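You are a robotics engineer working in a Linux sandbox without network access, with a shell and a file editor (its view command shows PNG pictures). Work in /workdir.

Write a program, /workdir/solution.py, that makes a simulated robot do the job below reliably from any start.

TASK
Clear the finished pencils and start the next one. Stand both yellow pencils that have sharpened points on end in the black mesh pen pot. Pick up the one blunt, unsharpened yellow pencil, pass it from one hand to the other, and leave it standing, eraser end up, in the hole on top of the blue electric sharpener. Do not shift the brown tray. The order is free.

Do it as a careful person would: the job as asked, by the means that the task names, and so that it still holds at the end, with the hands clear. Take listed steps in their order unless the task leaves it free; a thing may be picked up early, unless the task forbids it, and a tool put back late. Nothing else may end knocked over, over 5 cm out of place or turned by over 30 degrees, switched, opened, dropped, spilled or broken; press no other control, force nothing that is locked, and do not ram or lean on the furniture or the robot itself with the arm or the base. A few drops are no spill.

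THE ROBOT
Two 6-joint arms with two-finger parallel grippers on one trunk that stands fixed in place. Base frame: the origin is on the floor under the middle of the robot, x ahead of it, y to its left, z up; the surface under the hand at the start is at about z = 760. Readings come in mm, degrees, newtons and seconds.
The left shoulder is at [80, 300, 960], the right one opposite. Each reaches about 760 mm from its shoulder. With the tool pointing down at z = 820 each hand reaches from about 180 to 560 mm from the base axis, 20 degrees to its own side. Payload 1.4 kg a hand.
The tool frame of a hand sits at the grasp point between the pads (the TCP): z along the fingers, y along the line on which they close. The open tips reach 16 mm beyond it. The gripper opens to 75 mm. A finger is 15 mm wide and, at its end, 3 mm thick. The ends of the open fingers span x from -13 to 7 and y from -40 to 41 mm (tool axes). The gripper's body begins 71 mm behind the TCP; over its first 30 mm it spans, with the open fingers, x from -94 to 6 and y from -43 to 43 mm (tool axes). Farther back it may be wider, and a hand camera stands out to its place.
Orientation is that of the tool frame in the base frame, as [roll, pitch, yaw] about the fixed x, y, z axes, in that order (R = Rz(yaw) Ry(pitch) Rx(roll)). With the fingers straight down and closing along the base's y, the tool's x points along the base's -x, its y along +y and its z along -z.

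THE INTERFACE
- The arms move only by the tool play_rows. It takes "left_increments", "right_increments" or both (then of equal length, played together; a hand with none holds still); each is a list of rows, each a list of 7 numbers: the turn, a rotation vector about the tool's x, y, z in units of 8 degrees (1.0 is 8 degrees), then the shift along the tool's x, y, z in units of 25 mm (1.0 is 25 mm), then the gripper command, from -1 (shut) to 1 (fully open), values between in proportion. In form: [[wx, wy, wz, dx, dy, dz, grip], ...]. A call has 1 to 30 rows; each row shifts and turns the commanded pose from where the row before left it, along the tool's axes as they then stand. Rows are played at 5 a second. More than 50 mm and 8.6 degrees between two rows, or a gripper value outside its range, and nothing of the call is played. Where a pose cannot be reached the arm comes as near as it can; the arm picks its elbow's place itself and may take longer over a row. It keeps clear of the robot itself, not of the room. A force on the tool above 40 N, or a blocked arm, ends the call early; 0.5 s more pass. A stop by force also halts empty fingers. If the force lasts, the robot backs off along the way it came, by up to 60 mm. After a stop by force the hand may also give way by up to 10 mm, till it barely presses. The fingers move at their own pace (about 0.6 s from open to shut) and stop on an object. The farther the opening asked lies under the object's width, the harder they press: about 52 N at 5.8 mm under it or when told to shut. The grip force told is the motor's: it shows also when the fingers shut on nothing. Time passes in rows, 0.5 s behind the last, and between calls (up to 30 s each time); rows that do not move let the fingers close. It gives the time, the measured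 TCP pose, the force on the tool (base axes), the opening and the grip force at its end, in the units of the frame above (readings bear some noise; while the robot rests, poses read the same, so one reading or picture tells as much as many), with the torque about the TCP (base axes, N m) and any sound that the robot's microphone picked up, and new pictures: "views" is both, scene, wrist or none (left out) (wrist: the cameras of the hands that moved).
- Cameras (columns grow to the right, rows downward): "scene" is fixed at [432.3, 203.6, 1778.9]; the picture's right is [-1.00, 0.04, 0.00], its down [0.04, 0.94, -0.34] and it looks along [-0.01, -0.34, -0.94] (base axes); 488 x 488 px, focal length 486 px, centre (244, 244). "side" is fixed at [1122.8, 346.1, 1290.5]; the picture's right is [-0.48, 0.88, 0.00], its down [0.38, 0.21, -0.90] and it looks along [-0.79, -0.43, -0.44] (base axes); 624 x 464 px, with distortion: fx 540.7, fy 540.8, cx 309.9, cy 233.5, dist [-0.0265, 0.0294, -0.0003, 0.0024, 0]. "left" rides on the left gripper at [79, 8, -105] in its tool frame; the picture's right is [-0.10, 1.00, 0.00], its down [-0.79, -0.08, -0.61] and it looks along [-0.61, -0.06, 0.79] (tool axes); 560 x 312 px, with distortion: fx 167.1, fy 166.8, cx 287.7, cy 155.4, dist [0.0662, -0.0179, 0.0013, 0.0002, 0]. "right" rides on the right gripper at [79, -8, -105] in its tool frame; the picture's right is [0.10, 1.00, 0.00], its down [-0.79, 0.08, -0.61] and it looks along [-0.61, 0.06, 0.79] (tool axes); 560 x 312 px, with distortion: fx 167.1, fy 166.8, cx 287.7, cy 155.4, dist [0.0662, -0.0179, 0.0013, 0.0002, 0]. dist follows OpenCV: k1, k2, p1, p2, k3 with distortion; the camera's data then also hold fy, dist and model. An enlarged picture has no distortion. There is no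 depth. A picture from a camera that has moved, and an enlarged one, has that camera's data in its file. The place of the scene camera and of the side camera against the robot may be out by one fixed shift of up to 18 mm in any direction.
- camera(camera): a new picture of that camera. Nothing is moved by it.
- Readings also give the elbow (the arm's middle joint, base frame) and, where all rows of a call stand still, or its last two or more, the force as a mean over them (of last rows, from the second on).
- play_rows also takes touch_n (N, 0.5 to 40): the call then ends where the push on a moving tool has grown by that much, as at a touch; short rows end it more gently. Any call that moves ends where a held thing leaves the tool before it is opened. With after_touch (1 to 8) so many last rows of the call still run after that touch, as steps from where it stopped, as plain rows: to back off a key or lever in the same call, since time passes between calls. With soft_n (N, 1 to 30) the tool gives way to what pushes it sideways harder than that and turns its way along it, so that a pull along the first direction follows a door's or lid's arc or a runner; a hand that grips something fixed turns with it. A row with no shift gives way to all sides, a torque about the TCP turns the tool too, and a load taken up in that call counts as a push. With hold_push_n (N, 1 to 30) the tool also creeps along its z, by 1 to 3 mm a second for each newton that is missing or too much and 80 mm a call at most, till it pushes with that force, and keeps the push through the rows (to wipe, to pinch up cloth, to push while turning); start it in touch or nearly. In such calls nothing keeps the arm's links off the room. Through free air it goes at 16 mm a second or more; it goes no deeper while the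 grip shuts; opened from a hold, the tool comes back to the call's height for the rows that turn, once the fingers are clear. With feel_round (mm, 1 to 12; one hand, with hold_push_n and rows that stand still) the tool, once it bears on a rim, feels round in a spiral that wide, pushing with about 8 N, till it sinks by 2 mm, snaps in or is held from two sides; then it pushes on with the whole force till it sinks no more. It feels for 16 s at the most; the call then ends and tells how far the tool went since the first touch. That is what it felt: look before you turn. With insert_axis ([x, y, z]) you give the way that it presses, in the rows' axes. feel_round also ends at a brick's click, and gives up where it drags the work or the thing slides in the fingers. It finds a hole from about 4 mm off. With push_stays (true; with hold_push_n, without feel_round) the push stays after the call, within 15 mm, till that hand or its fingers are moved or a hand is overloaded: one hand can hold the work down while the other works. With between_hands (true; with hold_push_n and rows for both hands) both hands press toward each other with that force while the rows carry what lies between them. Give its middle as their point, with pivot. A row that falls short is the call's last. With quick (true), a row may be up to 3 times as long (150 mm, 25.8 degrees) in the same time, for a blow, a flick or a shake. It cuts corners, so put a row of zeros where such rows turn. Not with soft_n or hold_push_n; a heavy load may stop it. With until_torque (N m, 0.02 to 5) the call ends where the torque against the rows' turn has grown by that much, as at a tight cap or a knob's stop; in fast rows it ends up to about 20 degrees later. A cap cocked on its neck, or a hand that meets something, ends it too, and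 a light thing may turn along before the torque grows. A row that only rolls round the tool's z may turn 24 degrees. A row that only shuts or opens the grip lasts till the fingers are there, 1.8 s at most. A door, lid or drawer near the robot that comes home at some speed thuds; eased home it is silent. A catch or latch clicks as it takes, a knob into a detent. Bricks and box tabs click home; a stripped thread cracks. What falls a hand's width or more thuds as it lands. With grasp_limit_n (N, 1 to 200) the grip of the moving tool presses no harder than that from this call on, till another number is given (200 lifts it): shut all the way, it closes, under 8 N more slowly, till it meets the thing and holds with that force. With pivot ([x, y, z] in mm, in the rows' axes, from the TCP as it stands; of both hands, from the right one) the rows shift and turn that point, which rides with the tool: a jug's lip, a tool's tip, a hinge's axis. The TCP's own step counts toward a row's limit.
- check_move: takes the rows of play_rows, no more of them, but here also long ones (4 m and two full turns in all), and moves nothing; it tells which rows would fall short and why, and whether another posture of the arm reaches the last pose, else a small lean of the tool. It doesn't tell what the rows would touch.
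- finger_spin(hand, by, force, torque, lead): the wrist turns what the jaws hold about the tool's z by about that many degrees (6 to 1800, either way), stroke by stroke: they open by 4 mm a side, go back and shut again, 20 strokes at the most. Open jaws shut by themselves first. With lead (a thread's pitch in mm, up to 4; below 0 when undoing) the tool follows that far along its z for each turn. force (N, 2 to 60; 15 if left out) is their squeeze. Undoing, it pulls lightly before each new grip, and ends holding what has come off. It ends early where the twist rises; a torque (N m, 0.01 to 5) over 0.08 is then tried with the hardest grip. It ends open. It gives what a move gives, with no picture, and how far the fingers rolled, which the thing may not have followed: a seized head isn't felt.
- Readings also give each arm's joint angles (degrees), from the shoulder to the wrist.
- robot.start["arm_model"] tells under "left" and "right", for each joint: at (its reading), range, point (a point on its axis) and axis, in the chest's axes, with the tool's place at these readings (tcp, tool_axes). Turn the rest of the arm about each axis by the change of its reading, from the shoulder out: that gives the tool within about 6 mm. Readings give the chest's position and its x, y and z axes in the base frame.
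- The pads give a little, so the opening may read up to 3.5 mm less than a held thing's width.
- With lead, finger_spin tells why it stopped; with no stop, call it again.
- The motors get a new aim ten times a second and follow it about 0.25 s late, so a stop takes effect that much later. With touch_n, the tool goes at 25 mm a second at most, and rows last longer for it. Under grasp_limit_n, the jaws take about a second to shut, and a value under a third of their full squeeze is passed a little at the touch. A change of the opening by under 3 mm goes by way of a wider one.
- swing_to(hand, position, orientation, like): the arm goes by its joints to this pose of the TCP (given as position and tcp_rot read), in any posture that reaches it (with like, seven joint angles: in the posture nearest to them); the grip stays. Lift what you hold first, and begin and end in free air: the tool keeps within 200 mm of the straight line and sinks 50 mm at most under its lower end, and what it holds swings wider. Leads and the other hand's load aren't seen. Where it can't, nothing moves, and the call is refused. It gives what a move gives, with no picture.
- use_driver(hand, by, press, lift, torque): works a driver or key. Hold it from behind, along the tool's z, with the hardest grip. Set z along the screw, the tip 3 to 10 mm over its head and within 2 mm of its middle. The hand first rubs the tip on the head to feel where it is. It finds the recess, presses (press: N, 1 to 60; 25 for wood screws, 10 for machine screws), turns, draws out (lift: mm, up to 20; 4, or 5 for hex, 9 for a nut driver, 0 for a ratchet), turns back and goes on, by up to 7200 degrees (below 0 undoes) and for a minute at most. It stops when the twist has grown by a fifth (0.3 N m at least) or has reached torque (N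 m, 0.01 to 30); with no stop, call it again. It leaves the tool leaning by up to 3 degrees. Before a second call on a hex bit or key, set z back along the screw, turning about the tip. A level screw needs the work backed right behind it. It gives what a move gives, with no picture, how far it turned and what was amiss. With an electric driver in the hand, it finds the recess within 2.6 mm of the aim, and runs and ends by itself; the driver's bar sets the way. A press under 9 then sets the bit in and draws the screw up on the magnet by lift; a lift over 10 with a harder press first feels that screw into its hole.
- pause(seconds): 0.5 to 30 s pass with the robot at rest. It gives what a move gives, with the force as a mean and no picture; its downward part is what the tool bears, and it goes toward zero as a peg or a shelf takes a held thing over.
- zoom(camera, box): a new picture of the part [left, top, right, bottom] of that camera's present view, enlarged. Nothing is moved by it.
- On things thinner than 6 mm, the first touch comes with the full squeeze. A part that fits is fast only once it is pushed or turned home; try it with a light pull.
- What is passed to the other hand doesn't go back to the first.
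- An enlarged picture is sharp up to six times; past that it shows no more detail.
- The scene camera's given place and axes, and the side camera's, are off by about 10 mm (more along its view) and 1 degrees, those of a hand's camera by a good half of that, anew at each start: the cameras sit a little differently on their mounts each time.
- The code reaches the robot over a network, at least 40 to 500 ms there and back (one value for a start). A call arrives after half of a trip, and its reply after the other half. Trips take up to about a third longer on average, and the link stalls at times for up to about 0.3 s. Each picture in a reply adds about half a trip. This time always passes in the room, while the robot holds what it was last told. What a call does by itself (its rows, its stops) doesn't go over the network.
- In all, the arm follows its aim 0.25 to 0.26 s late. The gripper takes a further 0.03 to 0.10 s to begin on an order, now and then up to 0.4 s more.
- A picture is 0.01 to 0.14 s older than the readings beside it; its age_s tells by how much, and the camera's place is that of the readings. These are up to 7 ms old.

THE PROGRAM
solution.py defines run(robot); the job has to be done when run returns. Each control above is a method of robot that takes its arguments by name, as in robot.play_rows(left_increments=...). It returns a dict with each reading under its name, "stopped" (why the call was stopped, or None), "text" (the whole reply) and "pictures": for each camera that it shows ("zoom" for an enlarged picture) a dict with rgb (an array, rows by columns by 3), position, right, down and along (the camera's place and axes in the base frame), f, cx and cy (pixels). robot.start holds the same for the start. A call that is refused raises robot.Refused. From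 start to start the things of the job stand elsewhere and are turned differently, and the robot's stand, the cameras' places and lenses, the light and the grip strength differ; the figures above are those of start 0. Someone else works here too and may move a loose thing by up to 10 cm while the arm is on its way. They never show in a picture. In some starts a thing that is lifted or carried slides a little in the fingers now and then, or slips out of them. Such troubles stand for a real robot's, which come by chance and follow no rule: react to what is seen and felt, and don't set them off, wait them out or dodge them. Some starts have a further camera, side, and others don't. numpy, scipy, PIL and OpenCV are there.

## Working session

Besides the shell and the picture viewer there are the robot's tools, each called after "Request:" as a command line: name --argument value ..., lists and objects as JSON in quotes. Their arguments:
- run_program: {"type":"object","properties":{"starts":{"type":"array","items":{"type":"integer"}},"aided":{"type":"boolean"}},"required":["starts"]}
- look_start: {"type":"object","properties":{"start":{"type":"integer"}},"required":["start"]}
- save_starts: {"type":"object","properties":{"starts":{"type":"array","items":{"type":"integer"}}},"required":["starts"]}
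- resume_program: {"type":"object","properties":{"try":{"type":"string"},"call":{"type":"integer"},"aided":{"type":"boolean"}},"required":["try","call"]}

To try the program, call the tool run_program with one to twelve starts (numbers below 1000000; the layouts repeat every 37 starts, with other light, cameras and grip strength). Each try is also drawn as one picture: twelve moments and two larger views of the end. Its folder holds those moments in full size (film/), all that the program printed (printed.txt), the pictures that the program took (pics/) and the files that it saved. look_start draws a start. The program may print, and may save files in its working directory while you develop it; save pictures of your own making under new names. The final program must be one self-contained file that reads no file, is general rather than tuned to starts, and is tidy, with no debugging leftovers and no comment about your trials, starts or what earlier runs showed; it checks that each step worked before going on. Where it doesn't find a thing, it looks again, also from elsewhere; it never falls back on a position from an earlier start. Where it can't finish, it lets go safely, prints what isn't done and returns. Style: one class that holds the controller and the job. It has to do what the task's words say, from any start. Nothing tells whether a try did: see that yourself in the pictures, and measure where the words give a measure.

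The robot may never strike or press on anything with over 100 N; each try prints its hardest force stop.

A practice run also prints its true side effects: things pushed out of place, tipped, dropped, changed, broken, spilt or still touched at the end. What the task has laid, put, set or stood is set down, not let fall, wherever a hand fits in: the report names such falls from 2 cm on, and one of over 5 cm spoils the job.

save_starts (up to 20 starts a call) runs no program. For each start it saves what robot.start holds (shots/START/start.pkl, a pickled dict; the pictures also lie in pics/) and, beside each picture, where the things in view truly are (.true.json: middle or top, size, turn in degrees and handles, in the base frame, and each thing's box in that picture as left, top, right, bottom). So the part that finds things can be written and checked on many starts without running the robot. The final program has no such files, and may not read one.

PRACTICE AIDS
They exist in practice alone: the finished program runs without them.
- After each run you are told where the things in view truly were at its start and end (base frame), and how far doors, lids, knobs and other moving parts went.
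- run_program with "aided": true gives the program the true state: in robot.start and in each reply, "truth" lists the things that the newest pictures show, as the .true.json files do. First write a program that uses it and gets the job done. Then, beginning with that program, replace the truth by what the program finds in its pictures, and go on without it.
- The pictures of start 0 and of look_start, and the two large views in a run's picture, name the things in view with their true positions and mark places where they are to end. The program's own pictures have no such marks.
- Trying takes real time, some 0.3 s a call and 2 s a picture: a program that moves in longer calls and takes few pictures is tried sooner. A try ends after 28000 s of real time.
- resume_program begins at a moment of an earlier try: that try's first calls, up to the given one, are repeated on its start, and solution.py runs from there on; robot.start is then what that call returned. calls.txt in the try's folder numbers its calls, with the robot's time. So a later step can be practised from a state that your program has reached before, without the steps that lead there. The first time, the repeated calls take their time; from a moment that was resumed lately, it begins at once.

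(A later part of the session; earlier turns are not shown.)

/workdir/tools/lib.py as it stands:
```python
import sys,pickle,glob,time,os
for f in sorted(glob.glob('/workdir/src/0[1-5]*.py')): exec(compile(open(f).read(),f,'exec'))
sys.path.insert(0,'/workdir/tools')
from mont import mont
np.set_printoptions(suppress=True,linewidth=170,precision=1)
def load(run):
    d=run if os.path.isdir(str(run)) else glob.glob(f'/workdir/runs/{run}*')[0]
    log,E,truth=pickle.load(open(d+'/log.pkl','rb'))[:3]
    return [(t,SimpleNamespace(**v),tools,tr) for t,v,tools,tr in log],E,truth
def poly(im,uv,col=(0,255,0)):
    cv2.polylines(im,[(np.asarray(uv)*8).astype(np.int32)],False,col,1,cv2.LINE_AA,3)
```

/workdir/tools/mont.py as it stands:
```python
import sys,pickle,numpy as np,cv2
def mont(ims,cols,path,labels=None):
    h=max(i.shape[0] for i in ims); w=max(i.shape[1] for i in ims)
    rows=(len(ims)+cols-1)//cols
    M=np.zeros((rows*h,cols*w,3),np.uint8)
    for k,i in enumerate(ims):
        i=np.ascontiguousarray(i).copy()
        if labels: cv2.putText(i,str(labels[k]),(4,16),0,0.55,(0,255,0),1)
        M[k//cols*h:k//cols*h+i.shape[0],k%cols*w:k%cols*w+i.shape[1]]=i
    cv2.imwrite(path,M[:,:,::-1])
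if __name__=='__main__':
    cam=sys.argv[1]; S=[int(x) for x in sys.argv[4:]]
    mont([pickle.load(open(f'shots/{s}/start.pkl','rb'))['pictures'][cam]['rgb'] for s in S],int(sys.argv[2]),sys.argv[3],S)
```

Request:
run_program --starts '[2,6,10,11,16,22,23,31]' --aided true

```text
start 2: the program ran to its end; ended at 184 s after 96 calls; force stops 0; side effects: none; picture: runs/006_start2/film.png
truly, at the start (base frame, mm): sharpened pencil middle [471.0, -70.0, 764.0], turned 138.0 degrees; pen pot top [729.0, -23.0, 764.0], turned 48.0 degrees; sharpened pencil middle [534.0, -152.0, 820.0], turned -173.0 degrees; unsharpened pencil middle [544.0, -245.0, 821.0], turned 2.0 degrees; electric sharpener hole top [423.0, 191.0, 872.0], turned -96.0 degrees; shavings bin middle [410.0, 203.0, 859.0], turned -96.0 degrees; steel ruler middle [403.0, -271.0, 780.0], turned -90.0 degrees; sharpener rotor middle [423.0, 191.0, 874.0], turned to -0.0 degrees (shut 0.0, open 360.0); electric pencil sharpener middle [423.0, 191.0, 840.0], turned -96.0 degrees; hole punch lever middle [525.0, -338.0, 846.0], turned to -0.0 degrees (shut 0.0, open 16.0); sharpener lead middle [498.0, 272.0, 771.0]; pencil tray middle [535.0, -262.0, 802.0], turned -90.0 degrees; hole punch middle [535.0, -338.0, 807.0], turned -90.0 degrees; small barrel plug middle [414.0, 137.0, 781.0], turned -6.0 degrees; eraser middle [360.0, 490.0, 766.0], turned -65.0 degrees; extension cord middle [484.0, 181.0, 710.0]
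truly, at the end (base frame, mm): sharpened pencil middle [471.0, -70.0, 764.0], turned 138.0 degrees; pen pot top [729.0, -23.0, 764.0], turned 48.0 degrees; sharpened pencil middle [534.0, -152.0, 820.0], turned -173.0 degrees; unsharpened pencil middle [544.0, -245.0, 821.0], turned 2.0 degrees; electric sharpener hole top [423.0, 191.0, 872.0], turned -96.0 degrees; electric pencil sharpener middle [423.0, 191.0, 840.0], turned -96.0 degrees; shavings bin middle [410.0, 203.0, 859.0], turned -96.0 degrees; small barrel plug middle [414.0, 137.0, 781.0], turned -6.0 degrees; extension cord middle [484.0, 181.0, 710.0]; sharpener lead middle [498.0, 272.0, 771.0]; pen pot middle [729.0, -23.0, 809.0], turned 48.0 degrees; eraser middle [360.0, 490.0, 766.0], turned -65.0 degrees; notepad middle [460.0, 650.0, 764.0], turned -86.0 degrees; pencil tray middle [535.0, -262.0, 802.0], turned -90.0 degrees; steel ruler middle [403.0, -271.0, 780.0], turned -90.0 degrees; hole punch lever middle [525.0, -338.0, 846.0], turned to -0.0 degrees (shut 0.0, open 16.0)
truly, parts that move: sharpener rotor turns from 0 (shut) to 360 (open) degrees: -0 at the start, -0 to -0 on the way, -0 at the end; hole punch lever turns from 0 (shut) to 16 (open) degrees: -0 at the start, -0 to -0 on the way, -0 at the end
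[120, 72, 127, 84, 57, 30, 45, 66, 71, 70, 73, 83, 92, 130, 123, 98, 90, 44, 72, 94, 84, 124, 119, 129, 45, 50, 121, 77, 108, 109, 100, 188, 167]

start 6: the program ran to its end; ended at 184 s after 96 calls; force stops 0; side effects: none; picture: runs/006_start6/film.png
truly, at the start (base frame, mm): sharpened pencil middle [419.0, -62.0, 764.0], turned -50.0 degrees; pen pot top [550.0, -24.0, 764.0], turned 3.0 degrees; sharpened pencil middle [534.0, -152.0, 820.0], turned -173.0 degrees; unsharpened pencil middle [544.0, -245.0, 821.0], turned 2.0 degrees; electric sharpener hole top [423.0, 191.0, 872.0], turned -96.0 degrees; shavings bin middle [410.0, 203.0, 859.0], turned -96.0 degrees; steel ruler middle [403.0, -271.0, 780.0], turned -90.0 degrees; sharpener rotor middle [423.0, 191.0, 874.0], turned to -0.0 degrees (shut 0.0, open 360.0); electric pencil sharpener middle [423.0, 191.0, 840.0], turned -96.0 degrees; hole punch lever middle [525.0, -338.0, 846.0], turned to -0.0 degrees (shut 0.0, open 16.0); sharpener lead middle [498.0, 272.0, 771.0]; pencil tray middle [535.0, -262.0, 802.0], turned -90.0 degrees; hole punch middle [535.0, -338.0, 807.0], turned -90.0 degrees; small barrel plug middle [414.0, 137.0, 781.0], turned -6.0 degrees; extension cord middle [484.0, 181.0, 710.0]; eraser middle [360.0, 490.0, 766.0], turned -65.0 degrees
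truly, at the end (base frame, mm): sharpened pencil middle [419.0, -62.0, 764.0], turned -50.0 degrees; pen pot top [550.0, -24.0, 764.0], turned 3.0 degrees; sharpened pencil middle [534.0, -152.0, 820.0], turned -173.0 degrees; unsharpened pencil middle [544.0, -245.0, 821.0], turned 2.0 degrees; electric sharpener hole top [423.0, 191.0, 872.0], turned -96.0 degrees; sharpener rotor middle [423.0, 191.0, 874.0], turned to -0.0 degrees (shut 0.0, open 360.0); electric pencil sharpener middle [423.0, 191.0, 840.0], turned -96.0 degrees; shavings bin middle [410.0, 203.0, 859.0], turned -96.0 degrees; pen pot middle [550.0, -24.0, 809.0], turned 3.0 degrees; small barrel plug middle [414.0, 137.0, 781.0], turned -6.0 degrees; extension cord middle [484.0, 181.0, 710.0]; sharpener lead middle [498.0, 272.0, 771.0]; eraser middle [360.0, 490.0, 766.0], turned -65.0 degrees; pencil tray middle [535.0, -262.0, 802.0], turned -90.0 degrees; steel ruler middle [403.0, -271.0, 780.0], turned -90.0 degrees; marker pen middle [600.0, 450.0, 769.0], turned -10.0 degrees
truly, parts that move: sharpener rotor turns from 0 (shut) to 360 (open) degrees: -0 at the start, -0 to -0 on the way, -0 at the end; hole punch lever turns from 0 (shut) to 16 (open) degrees: -0 at the start, -0 to -0 on the way, -0 at the end
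[72, 58, 92, 42, 57, 28, 37, 56, 55, 67, 53, 90, 92, 115, 114, 84, 100, 46, 78, 56, 49, 85, 75, 101, 40, 59, 83, 49, 89, 63, 65, 139, 133]

start 10: the program ran to its end; ended at 179 s after 94 calls; force stops 0; side effects: none; picture: runs/006_start10/film.png
truly, at the start (base frame, mm): sharpened pencil middle [383.0, -75.0, 764.0], turned -121.0 degrees; pen pot top [741.0, -30.0, 764.0], turned -44.0 degrees; sharpened pencil middle [534.0, -202.0, 820.0], turned -173.0 degrees; unsharpened pencil middle [544.0, -295.0, 821.0], turned 2.0 degrees; electric sharpener hole top [423.0, 141.0, 872.0], turned -96.0 degrees; steel ruler middle [403.0, -321.0, 780.0], turned -90.0 degrees; shavings bin middle [410.0, 153.0, 859.0], turned -96.0 degrees; hole punch lever middle [525.0, -388.0, 846.0], turned to -0.0 degrees (shut 0.0, open 16.0); pencil tray middle [535.0, -312.0, 802.0], turned -90.0 degrees; sharpener rotor middle [423.0, 141.0, 874.0], turned to -0.0 degrees (shut 0.0, open 360.0); sharpener lead middle [498.0, 222.0, 771.0]; electric pencil sharpener middle [423.0, 141.0, 840.0], turned -96.0 degrees; eraser middle [360.0, 440.0, 766.0], turned -65.0 degrees; hole punch middle [535.0, -388.0, 807.0], turned -90.0 degrees; small barrel plug middle [414.0, 87.0, 781.0], turned -6.0 degrees; square work board middle [611.0, -351.0, 782.0], turned -89.0 degrees
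truly, at the end (base frame, mm): sharpened pencil middle [383.0, -75.0, 764.0], turned -121.0 degrees; pen pot top [741.0, -30.0, 764.0], turned -44.0 degrees; sharpened pencil middle [534.0, -202.0, 820.0], turned -173.0 degrees; unsharpened pencil middle [544.0, -295.0, 821.0], turned 2.0 degrees; electric sharpener hole top [423.0, 141.0, 872.0], turned -96.0 degrees; sharpener rotor middle [423.0, 141.0, 874.0], turned to -0.0 degrees (shut 0.0, open 360.0); electric pencil sharpener middle [423.0, 141.0, 840.0], turned -96.0 degrees; shavings bin middle [410.0, 153.0, 859.0], turned -96.0 degrees; small barrel plug middle [414.0, 87.0, 781.0], turned -6.0 degrees; sharpener lead middle [498.0, 222.0, 771.0]; extension cord middle [484.0, 131.0, 710.0]; eraser middle [360.0, 440.0, 766.0], turned -65.0 degrees; pen pot middle [741.0, -30.0, 809.0], turned -44.0 degrees; notepad middle [460.0, 600.0, 764.0], turned -86.0 degrees; pencil tray middle [535.0, -312.0, 802.0], turned -90.0 degrees; marker pen middle [600.0, 400.0, 769.0], turned -10.0 degrees
truly, parts that move: hole punch lever turns from 0 (shut) to 16 (open) degrees: -0 at the start, -0 to -0 on the way, -0 at the end; sharpener rotor turns from 0 (shut) to 360 (open) degrees: -0 at the start, -0 to -0 on the way, -0 at the end; outlet switch turns from -9 (shut) to 9 (open) degrees: 9 at the start, 9 to 9 on the way, 9 at the end
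[133, 55, 114, 64, 64, 45, 47, 53, 66, 74, 74, 82, 90, 153, 100, 132, 118, 49, 74, 94, 86, 116, 117, 116, 51, 84, 113, 97, 127, 108, 102, 199, 218]

start 11: the program ran to its end; ended at 214 s after 96 calls; force stops 0; side effects: none; picture: runs/006_start11/film.png
truly, at the start (base frame, mm): sharpened pencil middle [473.0, -156.0, 764.0], turned 179.0 degrees; pen pot top [749.0, -34.0, 764.0], turned 47.0 degrees; sharpened pencil middle [634.0, -202.0, 820.0], turned -173.0 degrees; unsharpened pencil middle [644.0, -295.0, 821.0], turned 2.0 degrees; electric sharpener hole top [523.0, 141.0, 872.0], turned -96.0 degrees; steel ruler middle [503.0, -321.0, 780.0], turned -90.0 degrees; shavings bin middle [510.0, 153.0, 859.0], turned -96.0 degrees; eraser middle [460.0, 440.0, 766.0], turned -65.0 degrees; sharpener rotor middle [523.0, 141.0, 874.0], turned to -0.0 degrees (shut 0.0, open 360.0); electric pencil sharpener middle [523.0, 141.0, 840.0], turned -96.0 degrees; sharpener lead middle [598.0, 222.0, 771.0]; hole punch lever middle [625.0, -388.0, 846.0], turned to -0.0 degrees (shut 0.0, open 16.0); pencil tray middle [635.0, -312.0, 802.0], turned -90.0 degrees; small barrel plug middle [514.0, 87.0, 781.0], turned -6.0 degrees; hole punch middle [635.0, -388.0, 807.0], turned -90.0 degrees; extension cord middle [584.0, 131.0, 710.0]
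truly, at the end (base frame, mm): sharpened pencil middle [473.0, -156.0, 764.0], turned 179.0 degrees; pen pot top [749.0, -34.0, 764.0], turned 47.0 degrees; sharpened pencil middle [634.0, -202.0, 820.0], turned -173.0 degrees; unsharpened pencil middle [644.0, -295.0, 821.0], turned 2.0 degrees; electric sharpener hole top [523.0, 141.0, 872.0], turned -96.0 degrees; sharpener rotor middle [523.0, 141.0, 874.0], turned to -0.0 degrees (shut 0.0, open 360.0); shavings bin middle [510.0, 153.0, 859.0], turned -96.0 degrees; electric pencil sharpener middle [523.0, 141.0, 840.0], turned -96.0 degrees; small barrel plug middle [514.0, 87.0, 781.0], turned -6.0 degrees; sharpener lead middle [598.0, 222.0, 771.0]; extension cord middle [584.0, 131.0, 710.0]; pen pot middle [749.0, -34.0, 809.0], turned 47.0 degrees; notepad middle [560.0, 600.0, 764.0], turned -86.0 degrees; steel ruler middle [503.0, -321.0, 780.0], turned -90.0 degrees
truly, parts that move: sharpener rotor turns from 0 (shut) to 360 (open) degrees: -0 at the start, -0 to -0 on the way, -0 at the end; hole punch lever turns from 0 (shut) to 16 (open) degrees: -0 at the start, -0 to -0 on the way, -0 at the end
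[78, 57, 124, 74, 55, 43, 41, 65, 64, 81, 90, 95, 89, 130, 130, 100, 144, 58, 127, 100, 49, 92, 92, 106, 50, 62, 100, 83, 108, 113, 68, 173, 182]

start 16: the program ran to its end; ended at 199 s after 96 calls; force stops 0; side effects: none; picture: runs/006_start16/film.png
truly, at the start (base frame, mm): sharpened pencil middle [461.0, 6.0, 764.0], turned 136.0 degrees; pen pot top [615.0, 64.0, 764.0], turned 65.0 degrees; sharpened pencil middle [584.0, -102.0, 820.0], turned -173.0 degrees; unsharpened pencil middle [594.0, -195.0, 821.0], turned 2.0 degrees; electric sharpener hole top [473.0, 241.0, 872.0], turned -96.0 degrees; steel ruler middle [453.0, -221.0, 780.0], turned -90.0 degrees; shavings bin middle [460.0, 253.0, 859.0], turned -96.0 degrees; sharpener rotor middle [473.0, 241.0, 874.0], turned to -0.0 degrees (shut 0.0, open 360.0); hole punch lever middle [575.0, -288.0, 846.0], turned to -0.0 degrees (shut 0.0, open 16.0); electric pencil sharpener middle [473.0, 241.0, 840.0], turned -96.0 degrees; hole punch middle [585.0, -288.0, 807.0], turned -90.0 degrees; small barrel plug middle [464.0, 187.0, 781.0], turned -6.0 degrees; pencil tray middle [585.0, -212.0, 802.0], turned -90.0 degrees; sharpener lead middle [548.0, 322.0, 771.0]; eraser middle [410.0, 540.0, 766.0], turned -65.0 degrees; square work board middle [661.0, -251.0, 782.0], turned -89.0 degrees
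truly, at the end (base frame, mm): sharpened pencil middle [461.0, 6.0, 764.0], turned 136.0 degrees; pen pot top [615.0, 64.0, 764.0], turned 65.0 degrees; sharpened pencil middle [584.0, -102.0, 820.0], turned -173.0 degrees; unsharpened pencil middle [594.0, -195.0, 821.0], turned 2.0 degrees; electric sharpener hole top [473.0, 241.0, 872.0], turned -96.0 degrees; sharpener rotor middle [473.0, 241.0, 874.0], turned to -0.0 degrees (shut 0.0, open 360.0); electric pencil sharpener middle [473.0, 241.0, 840.0], turned -96.0 degrees; pen pot middle [615.0, 64.0, 809.0], turned 65.0 degrees; small barrel plug middle [464.0, 187.0, 781.0], turned -6.0 degrees; shavings bin middle [460.0, 253.0, 859.0], turned -96.0 degrees; extension cord middle [534.0, 231.0, 710.0]; eraser middle [410.0, 540.0, 766.0], turned -65.0 degrees; sharpener lead middle [548.0, 322.0, 771.0]; steel ruler middle [453.0, -221.0, 780.0], turned -90.0 degrees; pencil tray middle [585.0, -212.0, 802.0], turned -90.0 degrees; hole punch lever middle [575.0, -288.0, 846.0], turned to -0.0 degrees (shut 0.0, open 16.0)
truly, parts that move: sharpener rotor turns from 0 (shut) to 360 (open) degrees: -0 at the start, -0 to -0 on the way, -0 at the end; hole punch lever turns from 0 (shut) to 16 (open) degrees: -0 at the start, -0 to -0 on the way, -0 at the end
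[82, 49, 71, 62, 37, 41, 42, 75, 50, 64, 97, 80, 100, 104, 117, 118, 104, 73, 99, 121, 59, 101, 88, 109, 61, 49, 103, 77, 86, 87, 79, 151, 154]

start 22: the program ran to its end; ended at 193 s after 96 calls; force stops 0; side effects: none; picture: runs/006_start22/film.png
truly, at the start (base frame, mm): sharpened pencil middle [366.0, 42.0, 764.0], turned 177.0 degrees; pen pot top [584.0, 85.0, 764.0], turned -29.0 degrees; sharpened pencil middle [534.0, -102.0, 820.0], turned -173.0 degrees; unsharpened pencil middle [544.0, -195.0, 821.0], turned 2.0 degrees; electric sharpener hole top [423.0, 241.0, 872.0], turned -96.0 degrees; shavings bin middle [410.0, 253.0, 859.0], turned -96.0 degrees; sharpener rotor middle [423.0, 241.0, 874.0], turned to -0.0 degrees (shut 0.0, open 360.0); hole punch lever middle [525.0, -288.0, 846.0], turned to -0.0 degrees (shut 0.0, open 16.0); steel ruler middle [403.0, -221.0, 780.0], turned -90.0 degrees; electric pencil sharpener middle [423.0, 241.0, 840.0], turned -96.0 degrees; hole punch middle [535.0, -288.0, 807.0], turned -90.0 degrees; pencil tray middle [535.0, -212.0, 802.0], turned -90.0 degrees; small barrel plug middle [414.0, 187.0, 781.0], turned -6.0 degrees; sharpener lead middle [498.0, 322.0, 771.0]; square work board middle [611.0, -251.0, 782.0], turned -89.0 degrees; extension cord middle [484.0, 231.0, 710.0]
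truly, at the end (base frame, mm): sharpened pencil middle [366.0, 42.0, 764.0], turned 177.0 degrees; pen pot top [584.0, 85.0, 764.0], turned -29.0 degrees; sharpened pencil middle [534.0, -102.0, 820.0], turned -173.0 degrees; unsharpened pencil middle [544.0, -195.0, 821.0], turned 2.0 degrees; electric sharpener hole top [423.0, 241.0, 872.0], turned -96.0 degrees; pen pot middle [584.0, 85.0, 809.0], turned -29.0 degrees; electric pencil sharpener middle [423.0, 241.0, 840.0], turned -96.0 degrees; shavings bin middle [410.0, 253.0, 859.0], turned -96.0 degrees; small barrel plug middle [414.0, 187.0, 781.0], turned -6.0 degrees; extension cord middle [484.0, 231.0, 710.0]; eraser middle [360.0, 540.0, 766.0], turned -65.0 degrees; sharpener lead middle [498.0, 322.0, 771.0]; pencil tray middle [535.0, -212.0, 802.0], turned -90.0 degrees; steel ruler middle [403.0, -221.0, 780.0], turned -90.0 degrees; hole punch lever middle [525.0, -288.0, 846.0], turned to -0.0 degrees (shut 0.0, open 16.0); notepad middle [460.0, 700.0, 764.0], turned -86.0 degrees
truly, parts that move: sharpener rotor turns from 0 (shut) to 360 (open) degrees: -0 at the start, -0 to -0 on the way, -0 at the end; hole punch lever turns from 0 (shut) to 16 (open) degrees: -0 at the start, -0 to -0 on the way, -0 at the end
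[78, 53, 82, 44, 54, 28, 34, 59, 55, 61, 69, 66, 83, 117, 113, 109, 90, 40, 72, 78, 51, 81, 117, 126, 44, 60, 112, 67, 112, 86, 96, 185, 187]

start 23: the program ran to its end; ended at 197 s after 95 calls; force stops 0; side effects: none; picture: runs/006_start23/film.png
truly, at the start (base frame, mm): sharpened pencil middle [494.0, 57.0, 764.0], turned -164.0 degrees; pen pot top [696.0, -52.0, 764.0], turned 63.0 degrees; sharpened pencil middle [584.0, -152.0, 820.0], turned -173.0 degrees; unsharpened pencil middle [594.0, -245.0, 821.0], turned 2.0 degrees; electric sharpener hole top [473.0, 191.0, 872.0], turned -96.0 degrees; shavings bin middle [460.0, 203.0, 859.0], turned -96.0 degrees; steel ruler middle [453.0, -271.0, 780.0], turned -90.0 degrees; electric pencil sharpener middle [473.0, 191.0, 840.0], turned -96.0 degrees; hole punch lever middle [575.0, -338.0, 846.0], turned to -0.0 degrees (shut 0.0, open 16.0); sharpener lead middle [548.0, 272.0, 771.0]; small barrel plug middle [464.0, 137.0, 781.0], turned -6.0 degrees; pencil tray middle [585.0, -262.0, 802.0], turned -90.0 degrees; hole punch middle [585.0, -338.0, 807.0], turned -90.0 degrees; eraser middle [410.0, 490.0, 766.0], turned -65.0 degrees; extension cord middle [534.0, 181.0, 710.0]; square work board middle [661.0, -301.0, 782.0], turned -89.0 degrees
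truly, at the end (base frame, mm): sharpened pencil middle [494.0, 57.0, 764.0], turned -164.0 degrees; pen pot top [696.0, -52.0, 764.0], turned 63.0 degrees; sharpened pencil middle [584.0, -152.0, 820.0], turned -173.0 degrees; unsharpened pencil middle [594.0, -245.0, 821.0], turned 2.0 degrees; electric sharpener hole top [473.0, 191.0, 872.0], turned -96.0 degrees; electric pencil sharpener middle [473.0, 191.0, 840.0], turned -96.0 degrees; shavings bin middle [460.0, 203.0, 859.0], turned -96.0 degrees; small barrel plug middle [464.0, 137.0, 781.0], turned -6.0 degrees; extension cord middle [534.0, 181.0, 710.0]; pen pot middle [696.0, -52.0, 809.0], turned 63.0 degrees; sharpener lead middle [548.0, 272.0, 771.0]; eraser middle [410.0, 490.0, 766.0], turned -65.0 degrees; steel ruler middle [453.0, -271.0, 780.0], turned -90.0 degrees; pencil tray middle [585.0, -262.0, 802.0], turned -90.0 degrees; notepad middle [510.0, 650.0, 764.0], turned -86.0 degrees; hole punch lever middle [575.0, -338.0, 846.0], turned to -0.0 degrees (shut 0.0, open 16.0)
truly, parts that move: hole punch lever turns from 0 (shut) to 16 (open) degrees: -0 at the start, -0 to -0 on the way, -0 at the end; sharpener rotor turns from 0 (shut) to 360 (open) degrees: 0 at the start, 0 to 0 on the way, 0 at the end
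[66, 48, 76, 46, 49, 37, 40, 49, 55, 62, 66, 80, 88, 105, 110, 95, 113, 51, 75, 66, 66, 76, 81, 98, 32, 40, 85, 47, 85, 73, 53, 110, 129]

start 31: the program ran to its end; ended at 171 s after 96 calls; force stops 0; side effects: none; picture: runs/006_start31/film.png
truly, at the start (base frame, mm): sharpened pencil middle [390.0, 14.0, 764.0], turned 178.0 degrees; pen pot top [568.0, -43.0, 764.0], turned 6.0 degrees; sharpened pencil middle [534.0, -152.0, 820.0], turned -173.0 degrees; unsharpened pencil middle [544.0, -245.0, 821.0], turned 2.0 degrees; electric sharpener hole top [423.0, 191.0, 872.0], turned -96.0 degrees; shavings bin middle [410.0, 203.0, 859.0], turned -96.0 degrees; steel ruler middle [403.0, -271.0, 780.0], turned -90.0 degrees; sharpener rotor middle [423.0, 191.0, 874.0], turned to -0.0 degrees (shut 0.0, open 360.0); electric pencil sharpener middle [423.0, 191.0, 840.0], turned -96.0 degrees; hole punch lever middle [525.0, -338.0, 846.0], turned to -0.0 degrees (shut 0.0, open 16.0); sharpener lead middle [498.0, 272.0, 771.0]; pencil tray middle [535.0, -262.0, 802.0], turned -90.0 degrees; hole punch middle [535.0, -338.0, 807.0], turned -90.0 degrees; small barrel plug middle [414.0, 137.0, 781.0], turned -6.0 degrees; eraser middle [360.0, 490.0, 766.0], turned -65.0 degrees; extension cord middle [484.0, 181.0, 710.0]
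truly, at the end (base frame, mm): sharpened pencil middle [390.0, 14.0, 764.0], turned 178.0 degrees; pen pot top [568.0, -43.0, 764.0], turned 6.0 degrees; sharpened pencil middle [534.0, -152.0, 820.0], turned -173.0 degrees; unsharpened pencil middle [544.0, -245.0, 821.0], turned 2.0 degrees; electric sharpener hole top [423.0, 191.0, 872.0], turned -96.0 degrees; electric pencil sharpener middle [423.0, 191.0, 840.0], turned -96.0 degrees; shavings bin middle [410.0, 203.0, 859.0], turned -96.0 degrees; small barrel plug middle [414.0, 137.0, 781.0], turned -6.0 degrees; pen pot middle [568.0, -43.0, 809.0], turned 6.0 degrees; extension cord middle [484.0, 181.0, 710.0]; sharpener lead middle [498.0, 272.0, 771.0]; eraser middle [360.0, 490.0, 766.0], turned -65.0 degrees; notepad middle [460.0, 650.0, 764.0], turned -86.0 degrees; pencil tray middle [535.0, -262.0, 802.0], turned -90.0 degrees; steel ruler middle [403.0, -271.0, 780.0], turned -90.0 degrees; hole punch lever middle [525.0, -338.0, 846.0], turned to -0.0 degrees (shut 0.0, open 16.0)
truly, parts that move: sharpener rotor turns from 0 (shut) to 360 (open) degrees: -0 at the start, -0 to -0 on the way, -0 at the end; hole punch lever turns from 0 (shut) to 16 (open) degrees: -0 at the start, -0 to -0 on the way, -0 at the end
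[43, 61, 103, 45, 48, 27, 29, 44, 54, 65, 45, 72, 83, 118, 102, 85, 92, 34, 79, 46, 44, 83, 85, 101, 35, 43, 83, 51, 86, 62, 70, 142, 127]
```

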